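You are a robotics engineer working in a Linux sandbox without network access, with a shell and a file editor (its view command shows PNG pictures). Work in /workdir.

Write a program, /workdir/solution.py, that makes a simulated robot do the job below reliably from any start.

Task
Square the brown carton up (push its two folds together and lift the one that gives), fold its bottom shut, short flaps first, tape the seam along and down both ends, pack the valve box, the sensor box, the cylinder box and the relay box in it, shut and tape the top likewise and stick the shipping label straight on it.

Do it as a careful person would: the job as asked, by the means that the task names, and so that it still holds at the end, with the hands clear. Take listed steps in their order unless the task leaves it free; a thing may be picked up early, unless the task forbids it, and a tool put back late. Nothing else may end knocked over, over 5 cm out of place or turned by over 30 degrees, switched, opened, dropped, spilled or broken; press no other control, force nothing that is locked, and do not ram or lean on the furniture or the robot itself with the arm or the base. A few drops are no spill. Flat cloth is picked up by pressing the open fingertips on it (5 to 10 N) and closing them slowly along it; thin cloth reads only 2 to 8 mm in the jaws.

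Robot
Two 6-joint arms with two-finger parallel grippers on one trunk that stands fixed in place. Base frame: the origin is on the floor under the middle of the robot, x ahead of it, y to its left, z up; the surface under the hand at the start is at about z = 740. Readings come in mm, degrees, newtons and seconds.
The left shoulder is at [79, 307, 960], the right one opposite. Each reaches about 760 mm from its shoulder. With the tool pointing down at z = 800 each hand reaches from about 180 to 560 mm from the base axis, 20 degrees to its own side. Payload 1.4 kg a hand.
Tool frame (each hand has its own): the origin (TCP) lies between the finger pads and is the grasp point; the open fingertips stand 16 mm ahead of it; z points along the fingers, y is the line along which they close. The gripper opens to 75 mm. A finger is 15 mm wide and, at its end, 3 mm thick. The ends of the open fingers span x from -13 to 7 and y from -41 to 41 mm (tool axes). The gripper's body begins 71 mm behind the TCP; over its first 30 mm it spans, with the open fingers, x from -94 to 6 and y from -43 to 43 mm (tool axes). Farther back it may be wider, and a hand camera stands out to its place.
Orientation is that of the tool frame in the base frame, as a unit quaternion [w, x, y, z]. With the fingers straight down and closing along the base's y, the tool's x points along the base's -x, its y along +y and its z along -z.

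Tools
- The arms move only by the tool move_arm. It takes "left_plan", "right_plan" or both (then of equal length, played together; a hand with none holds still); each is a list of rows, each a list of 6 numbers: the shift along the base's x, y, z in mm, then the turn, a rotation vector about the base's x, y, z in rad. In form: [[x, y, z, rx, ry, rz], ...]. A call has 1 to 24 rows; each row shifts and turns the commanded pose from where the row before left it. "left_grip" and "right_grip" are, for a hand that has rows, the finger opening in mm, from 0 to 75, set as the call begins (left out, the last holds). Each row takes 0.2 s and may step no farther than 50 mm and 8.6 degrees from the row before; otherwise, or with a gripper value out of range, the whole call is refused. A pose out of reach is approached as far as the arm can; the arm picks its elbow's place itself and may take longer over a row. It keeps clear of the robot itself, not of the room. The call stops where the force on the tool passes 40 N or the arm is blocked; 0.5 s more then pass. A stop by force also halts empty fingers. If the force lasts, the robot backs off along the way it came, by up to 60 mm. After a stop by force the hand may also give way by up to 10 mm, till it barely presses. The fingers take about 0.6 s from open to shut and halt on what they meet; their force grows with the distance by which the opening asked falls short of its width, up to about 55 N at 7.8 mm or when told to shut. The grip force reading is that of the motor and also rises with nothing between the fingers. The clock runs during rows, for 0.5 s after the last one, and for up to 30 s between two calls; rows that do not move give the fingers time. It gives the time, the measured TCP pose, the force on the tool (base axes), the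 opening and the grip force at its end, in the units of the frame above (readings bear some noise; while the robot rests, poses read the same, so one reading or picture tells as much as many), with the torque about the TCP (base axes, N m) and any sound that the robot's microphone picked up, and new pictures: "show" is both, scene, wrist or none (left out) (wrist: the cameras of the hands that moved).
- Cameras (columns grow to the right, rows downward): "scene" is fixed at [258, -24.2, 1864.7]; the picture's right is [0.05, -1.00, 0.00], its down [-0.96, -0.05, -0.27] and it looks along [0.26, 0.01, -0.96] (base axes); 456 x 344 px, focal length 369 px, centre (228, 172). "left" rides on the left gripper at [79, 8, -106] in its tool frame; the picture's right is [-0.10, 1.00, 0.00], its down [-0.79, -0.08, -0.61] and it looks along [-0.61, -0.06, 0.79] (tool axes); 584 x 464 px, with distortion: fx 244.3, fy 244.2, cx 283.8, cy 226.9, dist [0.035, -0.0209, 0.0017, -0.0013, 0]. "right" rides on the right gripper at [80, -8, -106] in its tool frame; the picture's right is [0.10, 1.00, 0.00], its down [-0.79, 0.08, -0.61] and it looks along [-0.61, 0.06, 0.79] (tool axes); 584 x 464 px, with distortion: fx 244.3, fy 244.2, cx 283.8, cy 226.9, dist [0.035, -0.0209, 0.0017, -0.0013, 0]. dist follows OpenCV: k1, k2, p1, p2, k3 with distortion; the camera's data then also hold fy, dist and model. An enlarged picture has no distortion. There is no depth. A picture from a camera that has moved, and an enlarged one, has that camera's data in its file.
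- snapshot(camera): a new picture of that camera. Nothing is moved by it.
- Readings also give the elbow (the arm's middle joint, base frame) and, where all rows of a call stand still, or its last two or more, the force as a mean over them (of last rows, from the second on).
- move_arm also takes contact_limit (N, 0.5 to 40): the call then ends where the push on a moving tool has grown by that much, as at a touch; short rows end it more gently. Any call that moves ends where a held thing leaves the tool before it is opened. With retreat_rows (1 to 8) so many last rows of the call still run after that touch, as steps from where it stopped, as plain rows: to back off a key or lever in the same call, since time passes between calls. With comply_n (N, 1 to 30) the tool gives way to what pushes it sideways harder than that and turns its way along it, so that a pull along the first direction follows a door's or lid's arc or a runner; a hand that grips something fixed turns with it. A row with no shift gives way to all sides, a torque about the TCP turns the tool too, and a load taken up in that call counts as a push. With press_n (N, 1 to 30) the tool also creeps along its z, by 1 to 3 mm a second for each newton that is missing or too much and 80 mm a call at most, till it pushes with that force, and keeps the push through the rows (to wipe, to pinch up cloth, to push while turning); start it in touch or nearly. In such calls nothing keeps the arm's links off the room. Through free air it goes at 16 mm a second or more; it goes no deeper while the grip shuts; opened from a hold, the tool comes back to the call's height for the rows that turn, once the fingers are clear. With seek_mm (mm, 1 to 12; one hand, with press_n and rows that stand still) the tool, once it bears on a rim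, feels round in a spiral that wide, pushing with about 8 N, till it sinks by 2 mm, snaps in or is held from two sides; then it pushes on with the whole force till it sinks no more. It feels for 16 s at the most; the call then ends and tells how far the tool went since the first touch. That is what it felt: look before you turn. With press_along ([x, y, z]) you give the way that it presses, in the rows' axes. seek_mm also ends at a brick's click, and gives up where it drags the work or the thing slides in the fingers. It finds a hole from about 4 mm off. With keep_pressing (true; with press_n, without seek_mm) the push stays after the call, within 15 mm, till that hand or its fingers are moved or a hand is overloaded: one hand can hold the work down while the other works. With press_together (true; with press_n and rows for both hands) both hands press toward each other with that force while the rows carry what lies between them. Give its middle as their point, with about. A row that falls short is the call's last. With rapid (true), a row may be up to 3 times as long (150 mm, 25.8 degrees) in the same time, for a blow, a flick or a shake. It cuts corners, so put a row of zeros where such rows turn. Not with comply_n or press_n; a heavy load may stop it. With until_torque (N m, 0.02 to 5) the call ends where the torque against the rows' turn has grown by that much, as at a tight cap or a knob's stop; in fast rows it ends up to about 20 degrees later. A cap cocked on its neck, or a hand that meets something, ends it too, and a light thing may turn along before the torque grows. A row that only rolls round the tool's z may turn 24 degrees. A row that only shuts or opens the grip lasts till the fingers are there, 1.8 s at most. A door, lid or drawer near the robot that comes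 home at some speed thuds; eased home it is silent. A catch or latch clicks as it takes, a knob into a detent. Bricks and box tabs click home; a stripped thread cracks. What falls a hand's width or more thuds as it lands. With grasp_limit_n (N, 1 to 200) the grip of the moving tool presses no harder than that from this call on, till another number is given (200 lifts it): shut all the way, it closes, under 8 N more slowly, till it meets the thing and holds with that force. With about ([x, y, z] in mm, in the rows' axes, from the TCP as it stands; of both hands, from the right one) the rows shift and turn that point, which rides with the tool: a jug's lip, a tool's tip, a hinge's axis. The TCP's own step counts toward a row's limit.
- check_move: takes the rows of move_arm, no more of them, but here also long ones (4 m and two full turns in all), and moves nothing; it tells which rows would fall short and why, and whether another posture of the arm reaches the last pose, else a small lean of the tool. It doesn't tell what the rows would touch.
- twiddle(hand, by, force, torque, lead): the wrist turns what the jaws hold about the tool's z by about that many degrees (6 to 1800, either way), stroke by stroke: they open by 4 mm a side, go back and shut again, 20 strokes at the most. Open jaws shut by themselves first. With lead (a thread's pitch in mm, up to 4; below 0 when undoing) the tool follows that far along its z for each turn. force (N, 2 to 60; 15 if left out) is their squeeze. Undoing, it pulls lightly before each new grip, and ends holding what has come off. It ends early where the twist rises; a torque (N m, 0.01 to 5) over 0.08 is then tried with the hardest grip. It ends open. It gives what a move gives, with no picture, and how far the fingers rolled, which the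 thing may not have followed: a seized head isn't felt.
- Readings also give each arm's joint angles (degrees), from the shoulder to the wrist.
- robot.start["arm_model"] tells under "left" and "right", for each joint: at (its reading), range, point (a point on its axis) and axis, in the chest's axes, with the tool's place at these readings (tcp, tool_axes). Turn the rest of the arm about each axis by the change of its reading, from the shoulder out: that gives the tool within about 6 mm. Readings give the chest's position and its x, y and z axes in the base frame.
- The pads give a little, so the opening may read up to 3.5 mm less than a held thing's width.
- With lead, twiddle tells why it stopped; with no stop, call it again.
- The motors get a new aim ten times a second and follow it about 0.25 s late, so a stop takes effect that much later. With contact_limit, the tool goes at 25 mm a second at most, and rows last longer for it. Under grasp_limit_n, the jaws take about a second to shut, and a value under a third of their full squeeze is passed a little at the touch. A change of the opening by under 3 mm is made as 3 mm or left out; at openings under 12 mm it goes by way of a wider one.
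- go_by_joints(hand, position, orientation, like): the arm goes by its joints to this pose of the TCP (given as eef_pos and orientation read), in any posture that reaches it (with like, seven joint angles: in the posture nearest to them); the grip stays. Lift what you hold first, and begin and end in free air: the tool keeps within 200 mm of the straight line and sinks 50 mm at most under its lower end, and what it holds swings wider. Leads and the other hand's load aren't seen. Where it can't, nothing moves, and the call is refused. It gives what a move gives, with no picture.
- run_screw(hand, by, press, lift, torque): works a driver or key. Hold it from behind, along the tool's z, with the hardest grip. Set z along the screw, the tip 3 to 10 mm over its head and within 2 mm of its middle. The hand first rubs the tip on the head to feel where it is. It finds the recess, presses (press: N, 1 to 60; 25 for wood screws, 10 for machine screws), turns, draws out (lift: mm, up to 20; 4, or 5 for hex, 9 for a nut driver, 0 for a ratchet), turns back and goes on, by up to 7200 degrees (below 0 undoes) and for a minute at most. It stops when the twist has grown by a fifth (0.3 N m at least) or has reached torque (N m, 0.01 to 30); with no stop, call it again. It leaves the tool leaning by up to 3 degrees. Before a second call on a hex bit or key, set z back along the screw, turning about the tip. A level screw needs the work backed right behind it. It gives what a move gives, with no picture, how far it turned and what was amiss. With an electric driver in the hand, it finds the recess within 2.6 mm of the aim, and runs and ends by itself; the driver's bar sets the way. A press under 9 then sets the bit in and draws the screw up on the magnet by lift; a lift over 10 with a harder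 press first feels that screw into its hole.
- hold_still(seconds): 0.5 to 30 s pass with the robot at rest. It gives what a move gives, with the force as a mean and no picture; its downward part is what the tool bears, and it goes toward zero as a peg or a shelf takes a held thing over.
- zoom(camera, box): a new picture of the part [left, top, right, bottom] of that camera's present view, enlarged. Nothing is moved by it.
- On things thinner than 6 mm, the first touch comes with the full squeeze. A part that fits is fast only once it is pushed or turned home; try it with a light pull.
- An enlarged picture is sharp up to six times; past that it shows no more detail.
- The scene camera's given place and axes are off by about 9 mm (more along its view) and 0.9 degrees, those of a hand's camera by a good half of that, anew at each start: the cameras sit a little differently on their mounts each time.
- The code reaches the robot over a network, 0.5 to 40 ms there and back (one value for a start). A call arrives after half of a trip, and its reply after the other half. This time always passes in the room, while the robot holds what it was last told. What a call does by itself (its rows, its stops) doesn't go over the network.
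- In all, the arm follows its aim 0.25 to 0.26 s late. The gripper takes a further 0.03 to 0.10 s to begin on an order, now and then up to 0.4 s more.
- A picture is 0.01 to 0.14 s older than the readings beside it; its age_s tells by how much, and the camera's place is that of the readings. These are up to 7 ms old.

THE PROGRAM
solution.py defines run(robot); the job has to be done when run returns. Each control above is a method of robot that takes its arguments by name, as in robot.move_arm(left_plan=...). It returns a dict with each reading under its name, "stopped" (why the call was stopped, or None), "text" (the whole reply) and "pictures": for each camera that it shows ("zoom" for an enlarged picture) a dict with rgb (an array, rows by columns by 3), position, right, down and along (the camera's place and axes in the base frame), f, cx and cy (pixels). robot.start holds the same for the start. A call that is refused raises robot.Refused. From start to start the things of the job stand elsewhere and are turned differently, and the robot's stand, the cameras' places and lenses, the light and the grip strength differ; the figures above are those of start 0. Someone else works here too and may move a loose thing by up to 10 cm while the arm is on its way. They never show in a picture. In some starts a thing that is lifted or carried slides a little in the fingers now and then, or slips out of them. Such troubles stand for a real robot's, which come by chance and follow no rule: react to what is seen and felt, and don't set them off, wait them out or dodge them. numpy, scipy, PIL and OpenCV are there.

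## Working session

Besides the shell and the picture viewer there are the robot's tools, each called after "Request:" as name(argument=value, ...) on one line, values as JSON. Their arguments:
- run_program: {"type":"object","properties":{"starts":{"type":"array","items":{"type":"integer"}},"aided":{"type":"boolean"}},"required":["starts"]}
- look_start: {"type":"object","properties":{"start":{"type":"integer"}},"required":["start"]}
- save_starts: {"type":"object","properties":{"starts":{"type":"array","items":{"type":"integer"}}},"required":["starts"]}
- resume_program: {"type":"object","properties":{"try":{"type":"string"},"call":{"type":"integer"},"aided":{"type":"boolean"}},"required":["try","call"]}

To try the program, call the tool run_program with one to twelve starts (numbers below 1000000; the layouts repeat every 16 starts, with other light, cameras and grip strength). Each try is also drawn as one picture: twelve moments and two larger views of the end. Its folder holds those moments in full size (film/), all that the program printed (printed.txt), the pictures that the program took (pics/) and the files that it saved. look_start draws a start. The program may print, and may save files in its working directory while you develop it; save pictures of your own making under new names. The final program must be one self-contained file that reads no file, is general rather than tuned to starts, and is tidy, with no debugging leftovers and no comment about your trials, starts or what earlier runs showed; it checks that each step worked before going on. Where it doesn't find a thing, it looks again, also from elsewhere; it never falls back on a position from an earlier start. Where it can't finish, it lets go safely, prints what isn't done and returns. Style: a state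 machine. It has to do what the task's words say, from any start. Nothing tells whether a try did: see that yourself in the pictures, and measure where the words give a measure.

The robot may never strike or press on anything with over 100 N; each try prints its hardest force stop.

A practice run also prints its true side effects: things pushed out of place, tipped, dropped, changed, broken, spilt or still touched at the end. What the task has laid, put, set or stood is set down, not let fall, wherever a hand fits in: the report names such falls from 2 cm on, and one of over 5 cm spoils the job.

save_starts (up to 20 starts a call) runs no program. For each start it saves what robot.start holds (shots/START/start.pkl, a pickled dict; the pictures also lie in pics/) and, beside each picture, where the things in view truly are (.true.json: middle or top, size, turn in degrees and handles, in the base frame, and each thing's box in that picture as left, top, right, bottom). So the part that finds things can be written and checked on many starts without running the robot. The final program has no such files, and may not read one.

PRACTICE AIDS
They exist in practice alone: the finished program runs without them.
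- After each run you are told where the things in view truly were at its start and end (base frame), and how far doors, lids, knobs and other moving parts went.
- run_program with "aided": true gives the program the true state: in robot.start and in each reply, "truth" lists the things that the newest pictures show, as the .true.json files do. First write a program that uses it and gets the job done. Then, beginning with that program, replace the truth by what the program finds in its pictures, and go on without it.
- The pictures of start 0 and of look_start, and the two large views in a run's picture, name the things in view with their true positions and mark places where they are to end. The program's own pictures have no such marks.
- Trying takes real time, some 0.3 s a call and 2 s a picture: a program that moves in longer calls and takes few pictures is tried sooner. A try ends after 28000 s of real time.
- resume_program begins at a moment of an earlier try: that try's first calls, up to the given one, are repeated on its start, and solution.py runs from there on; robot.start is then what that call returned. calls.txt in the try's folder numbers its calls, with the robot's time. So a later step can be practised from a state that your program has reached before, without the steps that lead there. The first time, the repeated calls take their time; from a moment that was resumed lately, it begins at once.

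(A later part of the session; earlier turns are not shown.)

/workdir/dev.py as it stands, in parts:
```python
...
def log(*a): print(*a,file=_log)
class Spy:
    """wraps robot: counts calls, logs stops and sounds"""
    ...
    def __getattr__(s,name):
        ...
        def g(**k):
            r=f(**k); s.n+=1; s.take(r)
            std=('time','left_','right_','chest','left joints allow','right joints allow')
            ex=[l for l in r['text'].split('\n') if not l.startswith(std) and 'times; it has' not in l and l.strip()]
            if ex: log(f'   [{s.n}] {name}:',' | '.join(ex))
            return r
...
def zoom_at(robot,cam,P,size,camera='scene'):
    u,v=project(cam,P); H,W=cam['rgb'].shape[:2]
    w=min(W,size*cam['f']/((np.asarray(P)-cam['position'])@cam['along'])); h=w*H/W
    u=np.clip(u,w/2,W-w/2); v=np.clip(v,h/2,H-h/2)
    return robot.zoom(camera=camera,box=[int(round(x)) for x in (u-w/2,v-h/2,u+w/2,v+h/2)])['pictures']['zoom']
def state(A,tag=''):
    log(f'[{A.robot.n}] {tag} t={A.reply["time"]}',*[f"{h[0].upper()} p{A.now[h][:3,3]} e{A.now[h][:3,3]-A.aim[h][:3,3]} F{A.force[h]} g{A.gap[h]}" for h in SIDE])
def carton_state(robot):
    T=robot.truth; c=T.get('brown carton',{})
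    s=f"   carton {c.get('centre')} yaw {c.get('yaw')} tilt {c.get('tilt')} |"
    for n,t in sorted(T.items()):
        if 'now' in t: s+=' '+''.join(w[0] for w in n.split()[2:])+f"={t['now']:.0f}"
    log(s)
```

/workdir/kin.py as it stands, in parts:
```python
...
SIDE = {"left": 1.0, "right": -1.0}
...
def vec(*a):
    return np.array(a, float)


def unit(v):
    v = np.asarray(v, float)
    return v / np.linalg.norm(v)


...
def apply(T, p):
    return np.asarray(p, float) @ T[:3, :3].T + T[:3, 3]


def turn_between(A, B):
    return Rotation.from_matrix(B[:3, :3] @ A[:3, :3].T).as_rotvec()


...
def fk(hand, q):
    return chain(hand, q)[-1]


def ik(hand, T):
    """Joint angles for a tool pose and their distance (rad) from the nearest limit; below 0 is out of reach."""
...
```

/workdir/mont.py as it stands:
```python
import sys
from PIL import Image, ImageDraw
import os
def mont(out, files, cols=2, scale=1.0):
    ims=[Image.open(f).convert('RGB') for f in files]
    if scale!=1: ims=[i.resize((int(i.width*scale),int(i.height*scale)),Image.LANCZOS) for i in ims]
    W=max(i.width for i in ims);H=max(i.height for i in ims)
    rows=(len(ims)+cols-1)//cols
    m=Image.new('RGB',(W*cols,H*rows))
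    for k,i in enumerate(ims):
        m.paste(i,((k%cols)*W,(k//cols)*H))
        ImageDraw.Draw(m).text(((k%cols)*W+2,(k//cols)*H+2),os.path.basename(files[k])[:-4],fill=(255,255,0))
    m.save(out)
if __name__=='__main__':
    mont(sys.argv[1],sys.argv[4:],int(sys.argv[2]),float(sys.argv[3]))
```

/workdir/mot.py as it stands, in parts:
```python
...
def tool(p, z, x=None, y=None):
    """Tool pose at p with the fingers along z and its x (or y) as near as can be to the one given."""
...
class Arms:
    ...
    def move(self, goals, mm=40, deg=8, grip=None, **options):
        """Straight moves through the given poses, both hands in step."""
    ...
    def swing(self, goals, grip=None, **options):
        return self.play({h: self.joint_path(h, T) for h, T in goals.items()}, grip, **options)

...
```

Request:
run_program(starts=[5], aided=true)

```text
start 5: the program ran to its end; ended at 20 s after 15 calls; force stops 0; side effects: none; picture: runs/005_start5/film.png
truly, at the start (base frame, mm): brown carton middle [420.0, -105.0, 742.0], turned -90.0 degrees; valve box middle [462.0, 112.0, 758.0], turned 30.0 degrees; brown carton inside top [375.0, -105.0, 818.0], turned -90.0 degrees; sensor box middle [295.0, 196.0, 754.0], turned 174.0 degrees; cylinder box middle [303.0, 260.0, 756.0], turned 0.0 degrees; relay box middle [389.0, 335.0, 757.0], turned -121.0 degrees; shipping label middle [565.0, 110.0, 815.0], turned -90.0 degrees; brown carton left bottom flap middle [335.0, -70.0, 748.0], turned to 0.0 degrees (shut 90.0, open 0.0); brown carton front bottom flap middle [331.0, -105.0, 742.0], turned to 0.0 degrees (shut 90.0, open 0.0); brown carton left wall middle [420.0, -70.0, 748.0], turned to 2.0 degrees (shut 90.0, open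 0.0); brown carton back bottom flap middle [331.0, -255.0, 751.0], turned to 0.0 degrees (shut 90.0, open 0.0); brown carton left top flap middle [505.0, -70.0, 748.0], turned to 0.0 degrees (shut 90.0, open 0.0); brown carton front top flap middle [509.0, -105.0, 742.0], turned to 0.0 degrees (shut 90.0, open 0.0); brown carton back wall middle [420.0, -255.0, 751.0], turned to 178.0 degrees (shut 90.0, open 0.0); label feeder middle [596.0, 110.0, 777.0], turned -90.0 degrees; brown carton back top flap middle [509.0, -255.0, 751.0], turned to 0.0 degrees (shut 90.0, open 0.0)
truly, at the end (base frame, mm): brown carton middle [420.0, -105.0, 742.0], turned -90.0 degrees; valve box middle [462.0, 112.0, 758.0], turned 30.0 degrees; brown carton inside top [375.0, -105.0, 818.0], turned -90.0 degrees; sensor box middle [295.0, 196.0, 754.0], turned 174.0 degrees; cylinder box middle [303.0, 260.0, 756.0], turned 0.0 degrees; relay box middle [389.0, 335.0, 757.0], turned -121.0 degrees; shipping label middle [565.0, 110.0, 815.0], turned -90.0 degrees; brown carton back wall middle [420.0, -255.0, 751.0], turned to 178.0 degrees (shut 90.0, open 0.0); brown carton back top flap middle [509.0, -255.0, 751.0], turned to 0.0 degrees (shut 90.0, open 0.0); label feeder middle [596.0, 110.0, 777.0], turned -90.0 degrees; brown carton front top flap middle [509.0, -105.0, 742.0], turned to 0.0 degrees (shut 90.0, open 0.0); brown carton left wall middle [420.0, -70.0, 748.0], turned to 2.0 degrees (shut 90.0, open 0.0); brown carton back bottom flap middle [331.0, -255.0, 751.0], turned to 0.0 degrees (shut 90.0, open 0.0); brown carton left top flap middle [505.0, -70.0, 748.0], turned to 0.0 degrees (shut 90.0, open 0.0); brown carton front bottom flap middle [331.0,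 -105.0, 742.0], turned to 0.0 degrees (shut 90.0, open 0.0); brown carton left bottom flap middle [335.0, -70.0, 748.0], turned to 0.0 degrees (shut 90.0, open 0.0)
truly, parts that move: brown carton left bottom flap turns from 90 (shut) to 0 (open) degrees: 0 at the start, 0 to 0 on the way, 0 at the end; brown carton front bottom flap turns from 90 (shut) to 0 (open) degrees: 0 at the start, 0 to 0 on the way, 0 at the end; brown carton left wall turns from 90 (shut) to 0 (open) degrees: 2 at the start, 2 to 2 on the way, 2 at the end; brown carton back bottom flap turns from 90 (shut) to 0 (open) degrees: 0 at the start, 0 to 0 on the way, 0 at the end; brown carton left top flap turns from 90 (shut) to 0 (open) degrees: 0 at the start, 0 to 0 on the way, 0 at the end; brown carton front top flap turns from 90 (shut) to 0 (open) degrees: 0 at the start, 0 to 0 on the way, 0 at the end; brown carton back wall turns from 90 (shut) to 0 (open) degrees: 178 at the start, 178 to 178 on the way, 178 at the end; brown carton back top flap turns from 90 (shut) to 0 (open) degrees: 0 at the start, 0 to 0 on the way, 0 at the end
```

```bash
cd /workdir; d=$(ls -d runs/* | tail -1); cat $d/log.txt; python3 mont.py v/a.png 3 1.1 $(ls $d/pics/*zoom.png | tail -n +2)  $(ls $d/pics/*scene.png | tail -1)
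```

```text
None
[-27.5  28.7  95.3  14.4  70.9 -20.2] 0.5868252239915279
[2]  t=3.0 L p[360.  163.2 956.4] e[0.1 0.1 0. ] F[-0.1  0.7  0.2] g75.0 R p[ 532.2 -499.7  908.9] e[2.2 0.3 8.9] F[-3.2  1.8  2. ] g75.0
[-35.8  61.4  36.8  68.2  80.3  55.4] 0.07568190127929841
[4]  t=6.0 L p[360.  163.2 956.4] e[0.1 0.1 0. ] F[ 0.9  0.2 -0.8] g75.0 R p[ 532.8 -558.2  886.1] e[2.8 1.8 6.1] F[ 5.7 -3.3  1.8] g75.0
[-20.   38.9  79.8  45.6  84.3  70.7] 0.45170384427905463
[6]  t=7.4 L p[360.  163.2 956.4] e[0.1 0.1 0. ] F[ 0.4  0.  -0.3] g75.0 R p[ 528.  -409.4  863.5] e[-2.   0.6 -6.5] F[10.1 -3.6  0.1] g75.0
[ -34.8   37.9   87.6   26.8   83.9 -120.9] -0.0505504583629337
[8]  t=12.6 L p[360.  163.2 956.4] e[0.1 0.1 0. ] F[ 0.4  0.3 -0.5] g75.0 R p[ 499.1 -624.8  861.6] e[-0.9  5.2 -8.4] F[ 7.9 -5.  -0.6] g75.0
[-31.7  25.8  91.   63.1  90.  -31.7] 0.4343645866072312
[10]  t=15.6 L p[360.  163.2 956.4] e[0.1 0.1 0. ] F[-0.2 -0.9 -0.5] g75.0 R p[ 343.4 -499.   894.1] e[ 3.4  1.  -5.9] F[ 5.5 -4.8 -0.3] g75.0
[12]  t=20.4 L p[ 450.6   97.9 1095.7] e[ 0.6 -2.1 -4.3] F[ 3.8 -1.3  0.8] g75.0 R p[ 451.8 -196.  1097.1] e[ 1.8  4.  -2.9] F[3.6 0.6 1.3] g75.0
   [15] snapshot: taken
```

View /workdir/v/a.png

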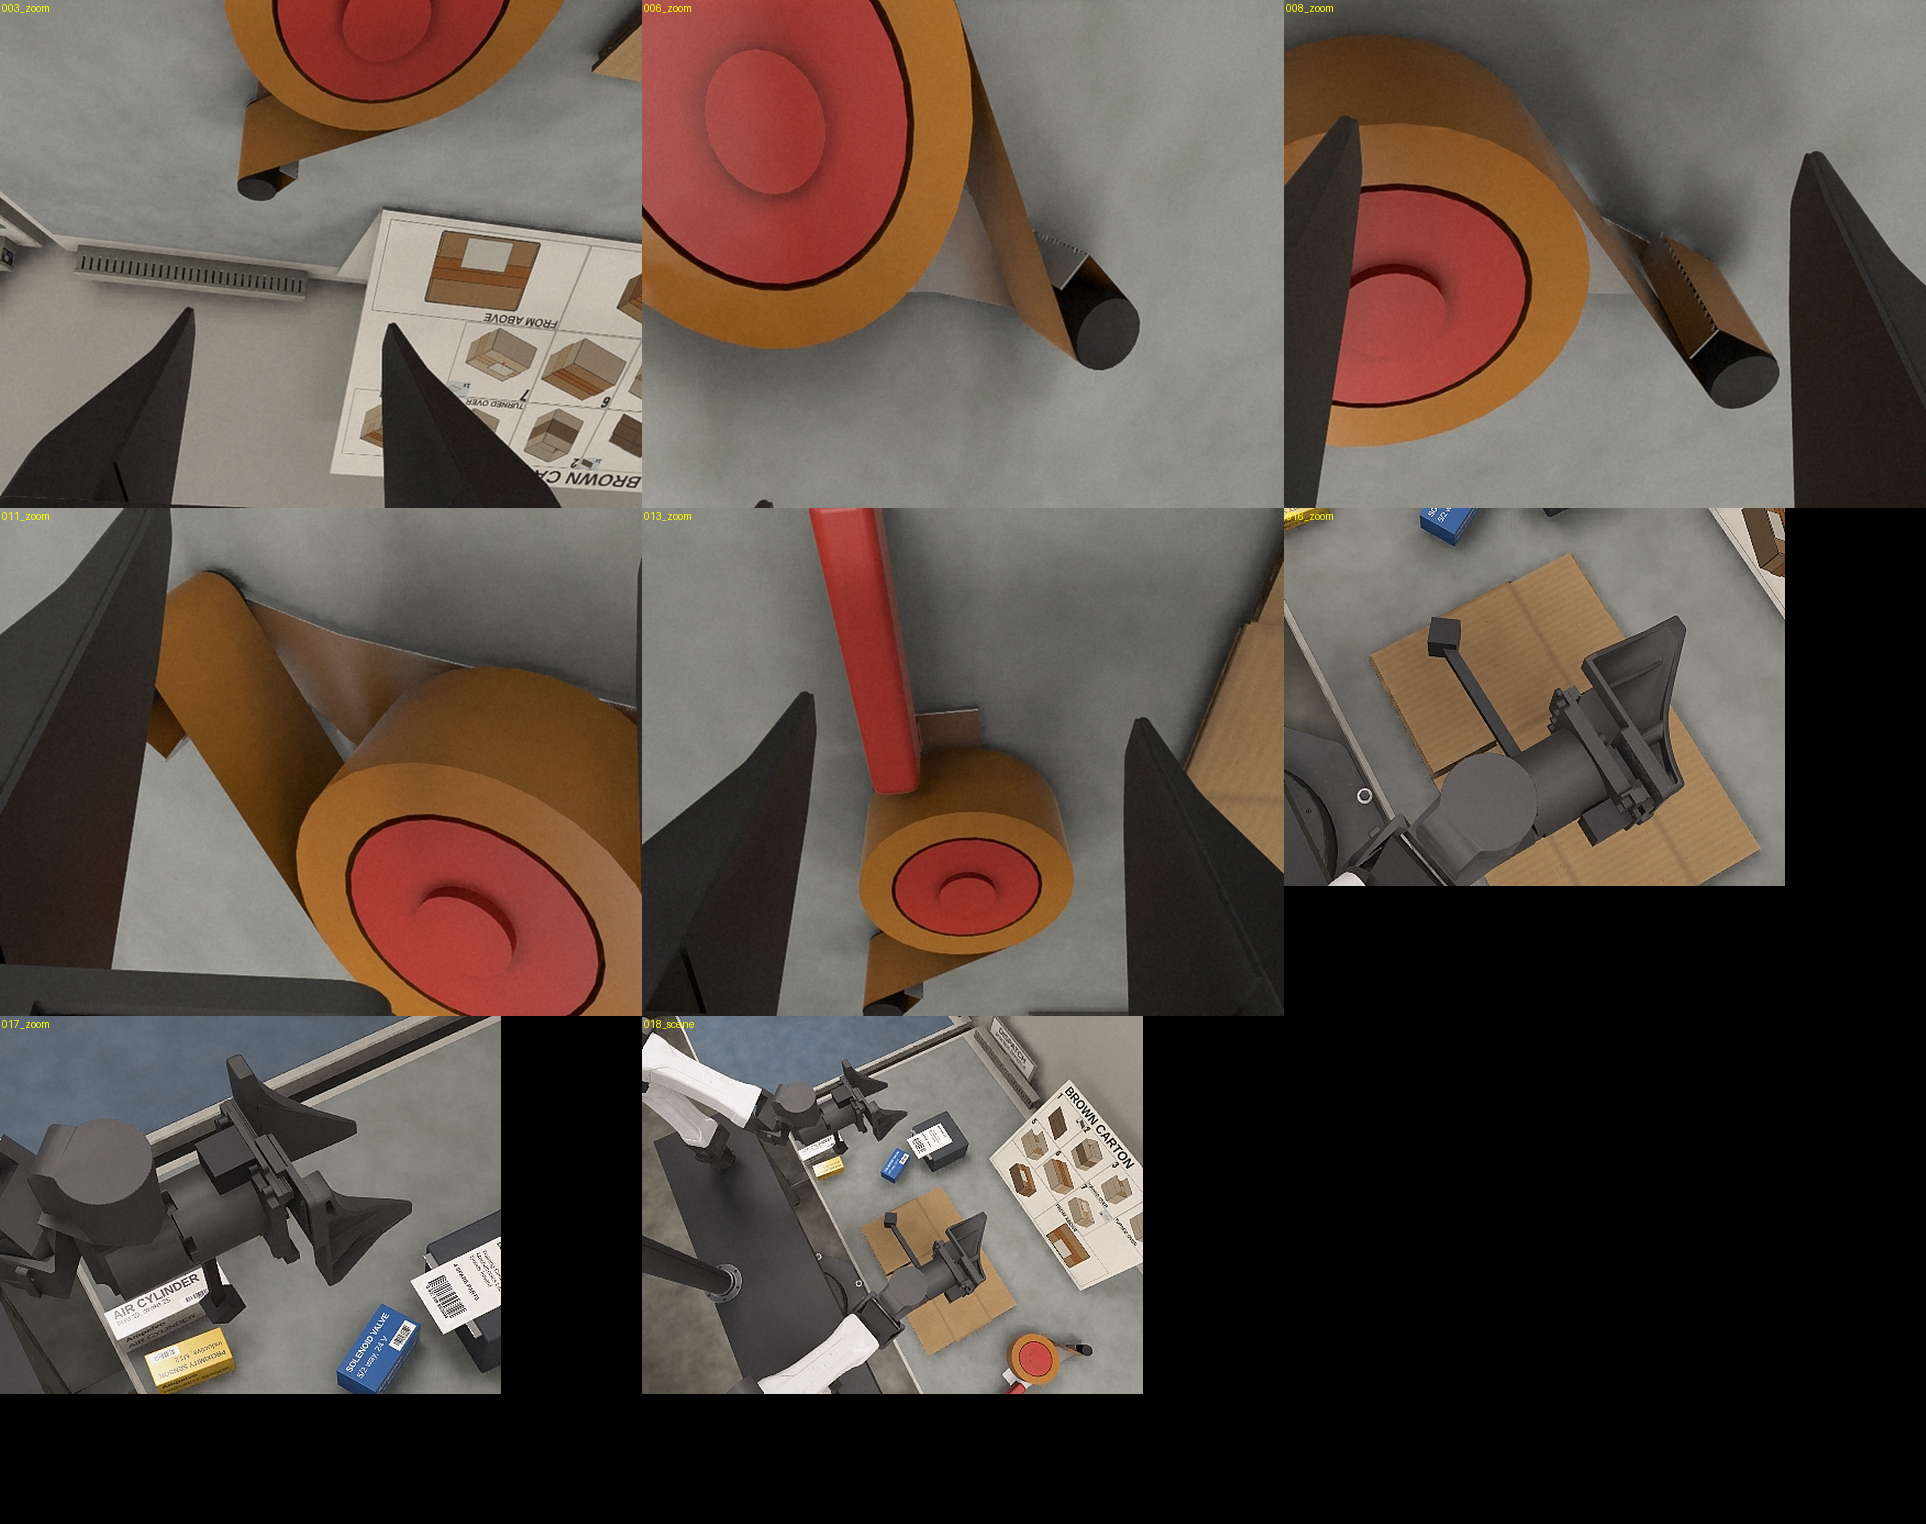

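```bash
cd /workdir; cat > show.sh <<'E'
#!/bin/bash
# show.sh [cols] [scale] [pattern] : log + montage of last run
d=$(ls -d runs/* | sort -t/ -k2 -n | tail -1); echo $d; cat $d/log.txt
python3 mont.py v/a.png ${1:-4} ${2:-1} $(ls $d/pics/*${3:-zoom}.png | grep -v /000_ | tail -${4:-16})
E
chmod +x show.sh
cat > solution.py <<'E'
import sys; sys.path.insert(0,'/workdir')
from dev import *
def run(robot):
    robot=Spy(robot); A=Arms(robot); cam=robot.start['pictures']['scene']
    def see(tag=''):
        zoom_at(robot,cam,vec(420,-160,800),600); state(A,tag); carton_state(robot)
    def tip(p,z,**k):
        return tool(p-16*unit(z),z,**k)
    L=lambda p: tip(p,vec(0.3,-0.7,-1),y=vec(0,1,0))
    R=lambda p: tip(p,vec(0.2,0.7,-1),y=vec(0,1,0))
    for h,T in (('left',L(vec(420,20,745))),('right',R(vec(420,-385,745)))): log(np.degrees(ik(h,T)[0]),ik(h,T)[1])
    A.swing({'left':L(vec(420,25,830)),'right':R(vec(420,-390,830))},grip={'left':0,'right':0}); state(A)
    A.move({'left':L(vec(420,25,770)),'right':R(vec(420,-390,770))}); state(A)
    for z in range(760,725,-5):
        A.move({'left':L(vec(420,25,z)),'right':R(vec(420,-390,z))}); state(A,z)
    A.move({'left':L(vec(420,25,740)),'right':R(vec(420,-390,740))}); see()
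    A.move({'left':L(vec(420,8,740)),'right':R(vec(420,-368,740))},mm=8); see()
    A.move({'left':L(vec(420,2,740)),'right':R(vec(420,-360,740))},mm=8); state(A); carton_state(robot)
    for a in (5,10,20,30,45,60,75,90):
        r=145-min(a,25)
        A.move({'right':R(vec(420,-215-r*np.cos(np.radians(a)),740+r*np.sin(np.radians(a))))},mm=8)
        if a in (20,60,90): see(a)
        else: state(A,a); carton_state(robot)
E
```

```text
(no output)
```

Request:
run_program(starts=[5], aided=true)

```text
start 5: the program ran to its end; ended at 21 s after 25 calls; force stops 1, the hardest at 40 N; side effects: pk carton right is still touched; pk carton left is still touched; picture: runs/006_start5/film.png
truly, at the start (base frame, mm): brown carton middle [420.0, -105.0, 742.0], turned -90.0 degrees; valve box middle [462.0, 112.0, 758.0], turned 30.0 degrees; brown carton inside top [375.0, -105.0, 818.0], turned -90.0 degrees; sensor box middle [295.0, 196.0, 754.0], turned 174.0 degrees; cylinder box middle [303.0, 260.0, 756.0], turned 0.0 degrees; relay box middle [389.0, 335.0, 757.0], turned -121.0 degrees; shipping label middle [565.0, 110.0, 815.0], turned -90.0 degrees; brown carton left bottom flap middle [335.0, -70.0, 748.0], turned to 0.0 degrees (shut 90.0, open 0.0); brown carton front bottom flap middle [331.0, -105.0, 742.0], turned to 0.0 degrees (shut 90.0, open 0.0); brown carton left wall middle [420.0, -70.0, 748.0], turned to 2.0 degrees (shut 90.0, open 0.0); brown carton back bottom flap middle [331.0, -255.0, 751.0], turned to 0.0 degrees (shut 90.0, open 0.0); brown carton left top flap middle [505.0, -70.0, 748.0], turned to 0.0 degrees (shut 90.0, open 0.0); brown carton front top flap middle [509.0, -105.0, 742.0], turned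 to 0.0 degrees (shut 90.0, open 0.0); brown carton back wall middle [420.0, -255.0, 751.0], turned to 178.0 degrees (shut 90.0, open 0.0); label feeder middle [596.0, 110.0, 777.0], turned -90.0 degrees; brown carton back top flap middle [509.0, -255.0, 751.0], turned to 0.0 degrees (shut 90.0, open 0.0)
truly, at the end (base frame, mm): brown carton middle [442.0, -73.0, 775.0], turned -81.0 degrees; valve box middle [462.0, 112.0, 758.0], turned 30.0 degrees; brown carton inside top [395.0, -57.0, 848.0], turned -81.0 degrees; sensor box middle [295.0, 196.0, 754.0], turned 174.0 degrees; cylinder box middle [303.0, 260.0, 756.0], turned 0.0 degrees; relay box middle [389.0, 335.0, 757.0], turned -121.0 degrees; shipping label middle [565.0, 110.0, 815.0], turned -90.0 degrees; brown carton left wall middle [437.0, -38.0, 770.0], turned to 2.0 degrees (shut 90.0, open 0.0); brown carton right wall middle [469.0, -247.0, 833.0], turned to 2.0 degrees (shut 90.0, open 0.0); brown carton left top flap middle [521.0, -25.0, 770.0], turned to 0.0 degrees (shut 90.0, open 0.0); brown carton left bottom flap middle [353.0, -51.0, 770.0], turned to 0.0 degrees (shut 90.0, open 0.0); brown carton right bottom flap middle [385.0, -259.0, 832.0], turned to -0.0 degrees (shut 90.0, open 0.0); brown carton back wall middle [464.0, -211.0, 828.0], turned to 178.0 degrees (shut 90.0, open 0.0); brown carton right top flap middle [553.0, -233.0, 832.0], turned to -0.0 degrees (shut 90.0, open 0.0); brown carton front top flap middle [530.0, -59.0, 775.0], turned to -0.0 degrees (shut 90.0, open 0.0); brown carton front bottom flap middle [355.0, -86.0, 775.0], turned to 0.0 degrees (shut 90.0, open 0.0)
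truly, parts that move: brown carton left bottom flap turns from 90 (shut) to 0 (open) degrees: 0 at the start, 0 to 0 on the way, 0 at the end; brown carton front bottom flap turns from 90 (shut) to 0 (open) degrees: 0 at the start, 0 to 0 on the way, 0 at the end; brown carton left wall turns from 90 (shut) to 0 (open) degrees: 2 at the start, 2 to 2 on the way, 2 at the end; brown carton back bottom flap turns from 90 (shut) to 0 (open) degrees: 0 at the start, 0 to 0 on the way, 0 at the end; brown carton left top flap turns from 90 (shut) to 0 (open) degrees: 0 at the start, 0 to 0 on the way, 0 at the end; brown carton front top flap turns from 90 (shut) to 0 (open) degrees: 0 at the start, 0 to 0 on the way, -0 at the end; brown carton back wall turns from 90 (shut) to 0 (open) degrees: 178 at the start, 178 to 178 on the way, 178 at the end; brown carton back top flap turns from 90 (shut) to 0 (open) degrees: 0 at the start, 0 to 0 on the way, 0 at the end
```

```bash
cd /workdir; ./show.sh 3 1
```

```text
runs/006_start5
[ 26.5  42.  110.4  -2.5  66.9  27.6] 0.7180531046915337
[-26.7  51.3  89.1  47.3  54.7 -32.7] 0.5327164316296835
[1]  t=2.1 L p[419.7  35.6 848.9] e[3.5 1.7 6.2] F[0.6 0.9 1.2] g0.0 R p[ 417.1 -399.6  847.3] e[-0.3 -0.5  4.4] F[-5.9  3.9  1.3] g0.0
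[2]  t=3.1 L p[421.9  33.8 788.1] e[ 5.7 -0.1  5.4] F[-1.   2.5  2.7] g0.0 R p[ 420.  -401.8  788.4] e[ 2.6 -2.7  5.5] F[-2.3  1.2  2.8] g0.0
[3] 760 t=3.8 L p[420.5  34.3 776.7] e[4.3 0.4 4. ] F[-2.5  2.   2.7] g0.0 R p[ 419.1 -401.2  777.4] e[ 1.7 -2.1  4.5] F[ 0.1 -1.1  1.8] g0.0
[4] 755 t=4.5 L p[420.8  34.4 772.1] e[4.6 0.5 4.4] F[-0.2  0.1  2.4] g0.0 R p[ 418.9 -401.   773.3] e[ 1.5 -1.9  5.4] F[-1.4  0.5  1.6] g0.0
[5] 750 t=5.2 L p[420.7  34.5 768.1] e[4.5 0.6 5.4] F[-0.2  0.   3.7] g0.0 R p[ 418.8 -400.8  767.8] e[ 1.4 -1.7  4.9] F[ 0.8 -0.4  2.5] g0.0
[6] 745 t=5.9 L p[420.3  34.3 762.6] e[4.1 0.4 4.9] F[0.1 0.1 1.7] g0.0 R p[ 418.1 -401.1  762.7] e[ 0.7 -2.   4.8] F[-1.2  0.9  0.9] g0.0
[7] 740 t=6.7 L p[420.5  34.4 757.9] e[4.3 0.5 5.2] F[0.9 1.  1.4] g0.0 R p[ 418.7 -400.9  759.1] e[ 1.3 -1.8  6.2] F[-1.8  1.4  2.7] g0.0
[8] 735 t=7.4 L p[420.6  33.8 756. ] e[ 4.4 -0.1  8.3] F[-0.6  1.7  4.2] g0.0 R p[ 419.  -400.8  758.6] e[ 1.6 -1.7 10.7] F[-2.7  2.3  3.5] g0.0
[9] 730 t=8.1 L p[420.6  33.7 755.6] e[ 4.4 -0.2 12.9] F[-1.8  4.3  8.7] g0.0 R p[ 419.2 -399.3  757.1] e[ 1.8 -0.2 14.2] F[-3.6  2.1  6.4] g0.0
[11]  t=8.8 L p[420.6  33.8 756.3] e[ 4.4 -0.1  3.6] F[1.1 0.5 2.4] g0.0 R p[ 418.8 -398.4  758.3] e[1.4 0.7 5.4] F[-1.7  0.7  1.7] g0.0
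   carton [420.0, -105.0, 742.0] yaw -90.0 tilt 0 | bbf=0 btf=0 bw=178 fbf=0 ftf=0 lbf=0 ltf=0 lw=2
   [12] move_arm: stops so far: 1, the hardest at 40 N | stopped in row 3 (left hand): the force on the tool passed its limit at 40 N (the readings are from after the stop); the commanded pose is now the measured one
[13]  t=10.2 L p[419.1  24.4 759.7] e[0. 0. 0.] F[ 1.7 -1.   0.2] g0.0 R p[ 417.6 -385.9  754.8] e[0. 0. 0.] F[-5.1  2.8  2. ] g0.0
   carton [420.0, -105.0, 742.0] yaw -90.0 tilt 0 | bbf=0 btf=0 bw=178 fbf=0 ftf=0 lbf=0 ltf=0 lw=2
   [14] move_arm: stops so far: 1, the hardest at 40 N
[14]  t=11.3 L p[418.2  21.2 756.9] e[ 2.  10.3  4.2] F[-4.   6.3  5.8] g0.2 R p[ 421.9 -373.4  754.7] e[ 4.5 -4.3  1.8] F[ 3.5 -2.   0.8] g0.0
   carton [420.0, -103.0, 742.0] yaw -90.0 tilt 0 | bbf=0 btf=0 bw=178 fbf=0 ftf=0 lbf=0 ltf=0 lw=2
   [15] move_arm: stops so far: 1, the hardest at 40 N
[15] 5 t=12.2 L p[418.2  21.2 756.9] e[ 2.  10.3  4.2] F[-1.9  5.7  4.4] g0.0 R p[ 418.4 -368.   758.5] e[ 1.  -4.5 -6.6] F[ 3.6 -3.9 -3.6] g0.0
   carton [419.0, -98.0, 742.0] yaw -90.0 tilt 0 | bbf=0 btf=0 bw=178 fbf=0 ftf=0 lbf=0 ltf=0 lw=2
   [16] move_arm: stops so far: 1, the hardest at 40 N
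[16] 10 t=13.1 L p[418.2  21.3 756.9] e[ 2.  10.4  4.2] F[-2.9  6.3  5.9] g0.0 R p[ 421.1 -366.3  770.2] e[ 3.7 -9.3 -6.2] F[ 5.3 -5.  -3.2] g0.0
   carton [420.0, -98.0, 745.0] yaw -89.0 tilt 2 | bbf=0 btf=0 bw=178 fbf=0 ftf=0 lbf=0 ltf=0 lw=2
   [17] move_arm: stops so far: 1, the hardest at 40 N
[18] 20 t=14.4 L p[418.2  21.5 756.8] e[ 2.  10.6  4.1] F[-3.3  6.   4.8] g0.0 R p[ 424.9 -363.3  787.3] e[  7.5 -21.8  -8.4] F[ 4.8 -7.4 -2. ] g0.0
   carton [421.0, -97.0, 750.0] yaw -89.0 tilt 4 | bbf=0 btf=0 bw=178 fbf=0 ftf=0 lbf=0 ltf=0 lw=2
   [19] move_arm: stops so far: 1, the hardest at 40 N
[19] 30 t=15.6 L p[418.2  21.6 756.7] e[ 2.  10.7  4. ] F[-3.4  7.   6.3] g0.0 R p[ 429.  -359.9  803.2] e[ 11.6 -31.9  -9.7] F[  5.5 -10.6  -1.4] g0.0
   carton [422.0, -96.0, 755.0] yaw -88.0 tilt 7 | bbf=0 btf=0 bw=178 fbf=0 ftf=-0 lbf=0 ltf=0 lw=2
   [20] move_arm: stops so far: 1, the hardest at 40 N
[20] 45 t=16.9 L p[418.2  21.7 756.7] e[ 2.  10.8  4. ] F[-3.4  6.6  6.2] g0.0 R p[ 435.9 -353.6  827.5] e[ 18.5 -44.7 -10.3] F[  3.3 -12.6  -0.1] g0.0
   carton [425.0, -95.0, 762.0] yaw -87.0 tilt 10 | bbf=0 btf=0 bw=178 fbf=0 ftf=-0 lbf=0 ltf=0 lw=2
   [21] move_arm: stops so far: 1, the hardest at 40 N
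[22] 60 t=18.2 L p[418.3  22.  756.4] e[ 2.1 11.1  3.7] F[-3.3  6.   6. ] g0.0 R p[ 442.7 -345.9  848.3] e[ 25.3 -61.8  -8.6] F[  4.9 -15.6   1.9] g0.0
   carton [427.0, -94.0, 768.0] yaw -86.0 tilt 14 | bbf=0 btf=0 bw=178 fbf=0 ftf=-0 lbf=0 ltf=0 lw=2 rbf=-0 rtf=-0 rw=2
   [23] move_arm: stops so far: 1, the hardest at 40 N
[23] 75 t=19.5 L p[418.3  22.2 756.4] e[ 2.1 11.3  3.7] F[-3.6  6.5  5.9] g0.0 R p[ 459.3 -337.4  864.6] e[ 41.9 -82.3  -4.2] F[  8.3 -18.8   3.5] g0.0
   carton [432.0, -92.0, 772.0] yaw -83.0 tilt 16 | bbf=0 btf=0 bw=178 fbf=0 ftf=-0 lbf=0 ltf=0 lw=2 rbf=-0 rtf=-0 rw=2
   [24] move_arm: stops so far: 1, the hardest at 40 N
[25] 90 t=20.9 L p[424.1  38.3 756.6] e[ 7.9 27.4  3.9] F[-2.8 12.8 10.8] g0.0 R p[ 475.5 -312.9  872.6] e[ 58.1 -88.8  -0.3] F[  6.9 -19.3   4.6] g0.0
   carton [442.0, -73.0, 775.0] yaw -81.0 tilt 17 | bbf=0 btf=0 bw=178 fbf=0 ftf=-0 lbf=0 ltf=0 lw=2 rbf=-0 rtf=-0 rw=2
```

View /workdir/v/a.png

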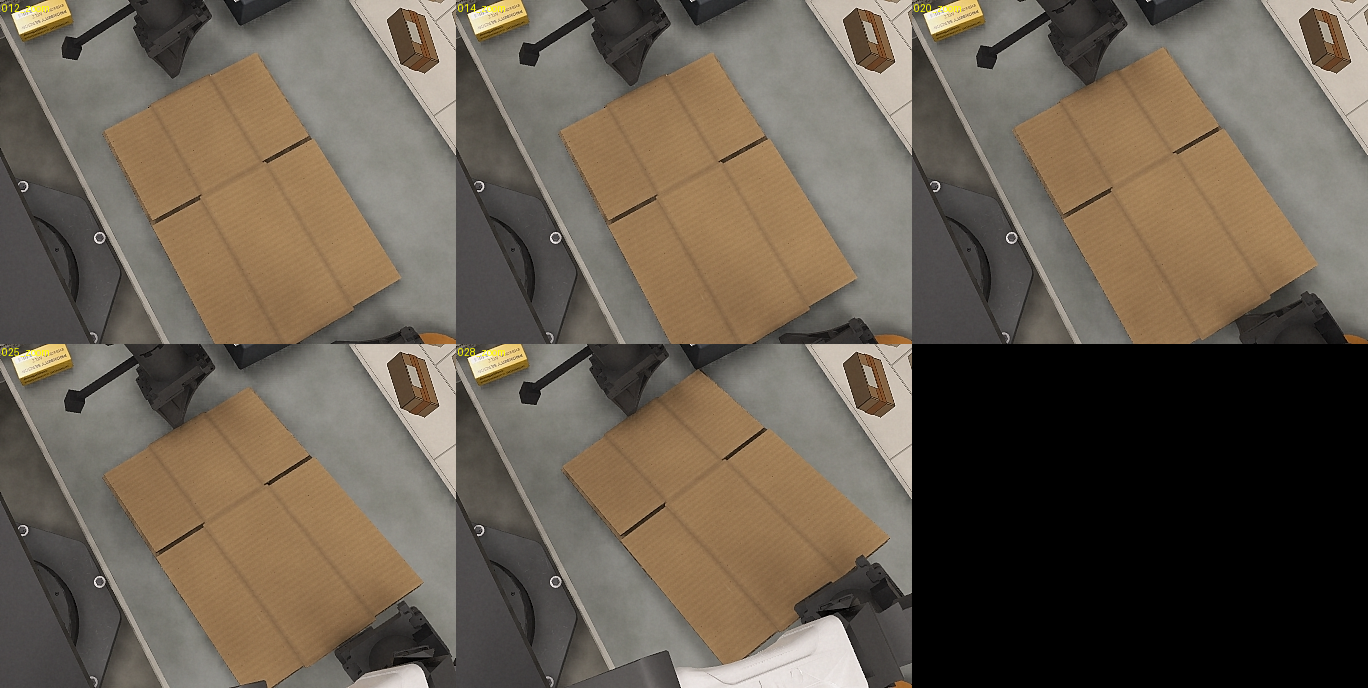

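```bash
cd /workdir; cat >> kin.py <<'E'


def jacobian(hand, q):
    """Tool motion (m, rad) per radian of each joint."""
    T = fk(hand, q)
    moved = [fk(hand, q + 1e-4 * e) for e in np.eye(6)]
    return np.array([[*(M[:3, 3] - T[:3, 3]) / 1000, *turn_between(T, M)] for M in moved]).T / 1e-4
E
cat >> dev.py <<'E'
def joints(A,h):
    J=jacobian(h,A.q[h]); tau=J.T@np.r_[A.force[h],A.torque[h]]
    log('      ',h,'dq',np.degrees(A.q[h]-ik(h,A.aim[h])[0]).round(2).tolist(),'tau',tau.round(2).tolist())
E
sed -i "s/'left joints allow','right joints allow')/'left joints allow','right joints allow','stops so far')/" dev.py
cat > solution.py <<'E'
import sys; sys.path.insert(0,'/workdir')
from dev import *
K=vec(80,80,80,10,10,10)
def loaded(h,T,F):
    q=ik(h,T)[0]; W=np.r_[F,np.cross(0.016*T[:3,2],F)]
    return fk(h,q+jacobian(h,q).T@W/K)
def run(robot):
    robot=Spy(robot); A=Arms(robot); cam=robot.start['pictures']['scene']
    def see(tag=''):
        zoom_at(robot,cam,vec(420,-160,800),600); state(A,tag); carton_state(robot)
    def tip(p,z,**k):
        return tool(p-16*unit(z),z,**k)
    L=lambda p: tip(p,vec(0.2,-1,-1),y=vec(0,1,0))
    R=lambda p: tip(p,vec(0.1,.9,-1),y=vec(0,1,0))
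    A.swing({'left':L(vec(420,15,830)),'right':R(vec(420,-385,830))},grip={'left':0,'right':0}); state(A)
    A.move({'left':L(vec(420,15,760)),'right':R(vec(420,-385,760))}); state(A)
    for z in range(745,725,-5):
        A.move({'left':L(vec(420,15,z)),'right':R(vec(420,-385,z))},mm=5); state(A,z)
    zl=apply(A.now['left'],vec(0,0,16))[2]; zr=apply(A.now['right'],vec(0,0,16))[2]; log(zl,zr)
    see()
    pl=vec(420,10,zl+1); pr=vec(420,-360,zr+6)
    A.move({'left':L(pl+vec(0,5,3)),'right':R(pr+vec(0,-25,3))},mm=5); state(A)
    A.move({'left':L(pl),'right':R(pr)},mm=5); state(A); carton_state(robot)
    for f in (5,10,15,20,25,30,35):
        A.move({'left':loaded('left',L(pl),vec(0,-f,0)),'right':loaded('right',R(pr),vec(0,f,0))},mm=8)
        state(A,f); carton_state(robot); joints(A,'left'); joints(A,'right')
        if f in(10,35):
            for h in SIDE: robot.zoom(camera=h,box=[220,150,350,253])
            see()
E
```

```text
(no output)
```

Request:
run_program(starts=[5], aided=true)

```text
start 5: the program ran to its end; ended at 18 s after 22 calls; force stops 0; side effects: none; picture: runs/007_start5/film.png
truly, at the start (base frame, mm): brown carton middle [420.0, -105.0, 742.0], turned -90.0 degrees; valve box middle [462.0, 112.0, 758.0], turned 30.0 degrees; brown carton inside top [375.0, -105.0, 818.0], turned -90.0 degrees; sensor box middle [295.0, 196.0, 754.0], turned 174.0 degrees; cylinder box middle [303.0, 260.0, 756.0], turned 0.0 degrees; relay box middle [389.0, 335.0, 757.0], turned -121.0 degrees; shipping label middle [565.0, 110.0, 815.0], turned -90.0 degrees; brown carton left bottom flap middle [335.0, -70.0, 748.0], turned to 0.0 degrees (shut 90.0, open 0.0); brown carton front bottom flap middle [331.0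, -105.0, 742.0], turned to 0.0 degrees (shut 90.0, open 0.0); brown carton left wall middle [420.0, -70.0, 748.0], turned to 2.0 degrees (shut 90.0, open 0.0); brown carton back bottom flap middle [331.0, -255.0, 751.0], turned to 0.0 degrees (shut 90.0, open 0.0); brown carton left top flap middle [505.0, -70.0, 748.0], turned to 0.0 degrees (shut 90.0, open 0.0); brown carton front top flap middle [509.0, -105.0, 742.0], turned to 0.0 degrees (shut 90.0, open 0.0); brown carton back wall middle [420.0, -255.0, 751.0], turned to 178.0 degrees (shut 90.0, open 0.0); label feeder middle [596.0, 110.0, 777.0], turned -90.0 degrees; brown carton back top flap middle [509.0, -255.0, 751.0], turned to 0.0 degrees (shut 90.0, open 0.0)
truly, at the end (base frame, mm): brown carton middle [419.0, -112.0, 742.0], turned -89.0 degrees; valve box middle [462.0, 112.0, 758.0], turned 30.0 degrees; brown carton inside top [374.0, -112.0, 818.0], turned -89.0 degrees; sensor box middle [295.0, 196.0, 754.0], turned 174.0 degrees; cylinder box middle [303.0, 260.0, 756.0], turned 0.0 degrees; relay box middle [389.0, 335.0, 757.0], turned -121.0 degrees; shipping label middle [565.0, 110.0, 815.0], turned -90.0 degrees; brown carton left wall middle [418.0, -77.0, 748.0], turned to 2.0 degrees (shut 90.0, open 0.0); brown carton back wall middle [421.0, -262.0, 751.0], turned to 178.0 degrees (shut 90.0, open 0.0); brown carton left bottom flap middle [333.0, -78.0, 748.0], turned to 0.0 degrees (shut 90.0, open 0.0); brown carton front bottom flap middle [330.0, -113.0, 742.0], turned to 0.0 degrees (shut 90.0, open 0.0); brown carton back bottom flap middle [332.0, -263.0, 751.0], turned to 0.0 degrees (shut 90.0, open 0.0); brown carton back top flap middle [510.0, -260.0, 751.0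], turned to 0.0 degrees (shut 90.0, open 0.0); brown carton left top flap middle [503.0, -75.0, 748.0], turned to 0.0 degrees (shut 90.0, open 0.0); brown carton front top flap middle [507.0, -111.0, 742.0], turned to 0.0 degrees (shut 90.0, open 0.0); red tape gun middle [470.0, -496.0, 769.0], turned 9.0 degrees
truly, parts that move: brown carton left bottom flap turns from 90 (shut) to 0 (open) degrees: 0 at the start, 0 to 0 on the way, 0 at the end; brown carton front bottom flap turns from 90 (shut) to 0 (open) degrees: 0 at the start, 0 to 0 on the way, 0 at the end; brown carton left wall turns from 90 (shut) to 0 (open) degrees: 2 at the start, 2 to 2 on the way, 2 at the end; brown carton back bottom flap turns from 90 (shut) to 0 (open) degrees: 0 at the start, 0 to 0 on the way, 0 at the end; brown carton left top flap turns from 90 (shut) to 0 (open) degrees: 0 at the start, 0 to 0 on the way, 0 at the end; brown carton front top flap turns from 90 (shut) to 0 (open) degrees: 0 at the start, 0 to 0 on the way, 0 at the end; brown carton back wall turns from 90 (shut) to 0 (open) degrees: 178 at the start, 178 to 178 on the way, 178 at the end; brown carton back top flap turns from 90 (shut) to 0 (open) degrees: 0 at the start, 0 to 0 on the way, 0 at the end
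```

```bash
cd /workdir; ./show.sh 3 1 zoom 6
```

```text
runs/007_start5
[1]  t=2.2 L p[422.1  28.  846.9] e[4.3 1.8 5.7] F[-1.6  1.8  1. ] g0.0 R p[ 418.8 -397.1  842.8] e[-0.  -1.4  0.9] F[ 1.1 -1.1  0. ] g0.0
[2]  t=3.1 L p[424.2  25.5 776.9] e[ 6.4 -0.7  5.7] F[-0.5  1.   4.2] g0.0 R p[ 421.4 -398.4  777.3] e[ 2.6 -2.7  5.4] F[-4.4  1.6  2.7] g0.0
[3] 745 t=4.2 L p[422.3  26.2 761.2] e[ 4.5 -0.   5. ] F[-2.   1.3  3.7] g0.0 R p[ 421.3 -397.6  769.7] e[ 2.5 -1.9 12.8] F[-3.8  0.4  5.4] g0.0
[4] 740 t=4.9 L p[421.6  26.7 756.1] e[3.8 0.5 4.9] F[-0.7 -0.4  2.6] g0.0 R p[ 421.  -396.   768.9] e[ 2.2 -0.3 17. ] F[-2.6  1.   4.7] g0.0
[5] 735 t=5.6 L p[421.4  26.2 755.5] e[ 3.6 -0.   9.3] F[-1.   1.1  4.3] g0.0 R p[ 420.7 -392.7  766.3] e[ 1.9  3.  19.4] F[-3.3  2.   6.9] g0.0
[6] 730 t=6.3 L p[421.4  26.2 755.1] e[ 3.6 -0.  13.9] F[-2.6  2.3  7.7] g0.0 R p[ 421.1 -393.   765.1] e[ 2.3  2.7 23.2] F[-7.   5.8  8.4] g0.0
744.0224516247755 753.4910844577712
[7]  t=6.3 L p[421.4  26.2 755.1] e[ 3.6 -0.  13.9] F[-2.6  2.3  7.7] g0.0 R p[ 421.1 -393.   765.1] e[ 2.3  2.7 23.2] F[-7.   5.8  8.4] g0.0
   carton [420.0, -105.0, 742.0] yaw -90.0 tilt 0 | bbf=0 btf=0 bw=178 fbf=0 ftf=0 lbf=0 ltf=0 lw=2
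[8]  t=8.3 L p[420.9  26.6 755.9] e[ 3.1  0.4 -3.3] F[ 4.6 -1.2 -3.2] g0.0 R p[ 421.  -394.   770.1] e[ 2.2  1.7 -4.3] F[ 0.9  0.6 -2.2] g0.0
[9]  t=10.0 L p[420.6  25.9 756. ] e[ 2.8  4.7 -0.2] F[3.2 1.8 0.2] g0.0 R p[ 417.2 -372.1  767.2] e[-1.6 -1.4 -4.2] F[ 4.4 -4.1 -0.9] g0.0
   carton [420.0, -105.0, 742.0] yaw -90.0 tilt 0 | bbf=0 btf=0 bw=178 fbf=0 ftf=0 lbf=0 ltf=0 lw=2
[10] 5 t=11.1 L p[415.6   9.  762. ] e[-1.4  5.4 -6.9] F[ 1.4  0.6 -0.8] g0.0 R p[ 414.  -352.9  773.9] e[-0.1 -3.5 -5.4] F[ 4.5 -3.8 -2.4] g0.0
   carton [419.0, -111.0, 742.0] yaw -89.0 tilt 0 | bbf=0 btf=0 bw=178 fbf=0 ftf=0 lbf=0 ltf=0 lw=2
       left dq [-0.36, 0.53, 0.34, 0.32, 0.66, -0.41] tau [-0.57, 0.24, -0.1, -0.03, 0.36, -0.08]
       right dq [-0.33, 0.86, -0.45, -0.31, 0.42, -0.58] tau [-1.03, -0.34, -1.68, -1.38, 0.34, -0.29]
[11] 10 t=12.2 L p[410.8  -7.6 772.5] e[-4.   5.7 -9.6] F[ 5.4 -0.1 -4.5] g0.0 R p[ 409.5 -332.6  783.6] e[-0.1 -3.3 -4.7] F[ 2.9 -1.4 -1.6] g0.0
   carton [419.0, -112.0, 742.0] yaw -89.0 tilt 0 | bbf=0 btf=0 bw=178 fbf=0 ftf=0 lbf=0 ltf=0 lw=2
       left dq [-0.24, 0.73, 0.6, 0.59, 0.61, -0.31] tau [-1.62, 1.09, -0.66, -0.44, 1.1, -0.16]
       right dq [-0.22, 0.56, -0.27, -0.35, 0.65, -0.52] tau [-0.37, -0.13, -0.94, -0.81, 0.06, -0.16]
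[14]  t=12.2 L p[410.8  -7.6 772.5] e[-4.   5.7 -9.6] F[ 5.4 -0.1 -4.5] g0.0 R p[ 409.5 -332.6  783.6] e[-0.1 -3.3 -4.7] F[ 2.9 -1.4 -1.6] g0.0
   carton [419.0, -112.0, 742.0] yaw -89.0 tilt 0 | bbf=0 btf=0 bw=178 fbf=0 ftf=0 lbf=0 ltf=0 lw=2
[15] 15 t=13.5 L p[406.8 -23.4 783.7] e[ -4.4   6.  -12. ] F[ 0.2 -0.4 -1.5] g0.0 R p[ 406.2 -313.4  794.8] e[ 0.6 -3.  -3.3] F[-4.   2.8  1.3] g0.0
   carton [419.0, -112.0, 742.0] yaw -89.0 tilt 0 | bbf=0 btf=0 bw=178 fbf=0 ftf=0 lbf=0 ltf=0 lw=2
       left dq [-0.23, 0.94, 0.75, 0.36, 0.56, -0.21] tau [0.1, 0.63, 0.27, 0.09, 0.2, -0.07]
       right dq [-0.21, 0.25, -0.2, -0.5, 0.57, -0.05] tau [0.93, 0.32, 1.28, 0.86, 0.07, 0.08]
[16] 20 t=14.7 L p[402.9 -39.5 798. ] e[ -3.4   5.2 -11.6] F[-3.7  2.1 -1.1] g0.0 R p[ 403.9 -295.4  807.1] e[ 1.9 -2.7 -1.6] F[ 2.  -1.8  0.2] g0.0
   carton [419.0, -112.0, 742.0] yaw -89.0 tilt 0 | bbf=0 btf=0 bw=178 fbf=0 ftf=0 lbf=0 ltf=0 lw=2
       left dq [-0.22, 0.84, 0.71, 0.12, 0.71, -0.31] tau [0.52, 1.1, 1.66, 0.68, -0.22, -0.1]
       right dq [-0.1, -0.05, -0.42, -0.44, 0.59, -0.29] tau [-0.56, -0.52, -0.83, -0.42, 0.04, -0.11]
[17] 25 t=15.9 L p[396.6 -53.7 812.2] e[ -3.6   5.3 -11.4] F[-0.1  1.5 -1.9] g0.0 R p[ 400.3 -278.7  817.5] e[ 1.1 -2.4 -2.3] F[-1.1  0.8  0. ] g0.0
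   carton [419.0, -112.0, 742.0] yaw -89.0 tilt 0 | bbf=0 btf=0 bw=178 fbf=0 ftf=0 lbf=0 ltf=0 lw=2
       left dq [-0.11, 0.64, 0.77, 0.69, 0.86, -0.51] tau [-0.39, 1.05, 0.84, 0.36, 0.21, -0.1]
       right dq [-0.09, -0.25, 0.15, -1.09, 0.61, -0.13] tau [0.38, 0.04, 0.22, 0.03, 0.11, -0.14]
[18] 30 t=17.0 L p[390.3 -67.8 826. ] e[ -2.5   4.6 -11.8] F[ 1.9 -0.6 -4.1] g0.0 R p[ 398.6 -263.3  831.8] e[ 1.5 -2.3  0.5] F[-3.6  3.1  2.4] g0.0
   carton [419.0, -112.0, 742.0] yaw -89.0 tilt 0 | bbf=0 btf=0 bw=178 fbf=0 ftf=0 lbf=0 ltf=0 lw=2
       left dq [-0.2, 0.85, 0.73, 0.26, 0.62, -0.11] tau [-0.49, 1.58, 0.44, 0.09, 0.66, -0.2]
       right dq [-0.08, -0.46, -0.17, -0.43, 0.53, -0.17] tau [1.16, -0.2, 0.95, 0.77, -0.08, 0.09]
[19] 35 t=18.1 L p[382.2 -79.8 838.8] e[ -2.1   4.8 -13.1] F[ 2.1  1.1 -0.8] g0.0 R p[ 399.6 -249.5  843.7] e[ 3.7 -2.6  0.8] F[ 2.8 -3.7 -1. ] g0.0
   carton [419.0, -112.0, 742.0] yaw -89.0 tilt 0 | bbf=0 btf=0 bw=178 fbf=0 ftf=0 lbf=0 ltf=0 lw=2
       left dq [-0.29, 1.15, 0.59, 0.32, 0.47, -0.11] tau [-1.18, 0.31, -0.07, 0.01, 0.43, -0.03]
       right dq [-0.17, -0.56, -0.6, -0.58, 0.56, -0.51] tau [-1.29, -0.24, -0.98, -0.61, 0.14, -0.18]
[22]  t=18.1 L p[382.2 -79.8 838.8] e[ -2.1   4.8 -13.1] F[ 2.1  1.1 -0.8] g0.0 R p[ 399.6 -249.5  843.7] e[ 3.7 -2.6  0.8] F[ 2.8 -3.7 -1. ] g0.0
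   carton [419.0, -112.0, 742.0] yaw -89.0 tilt 0 | bbf=0 btf=0 bw=178 fbf=0 ftf=0 lbf=0 ltf=0 lw=2
```

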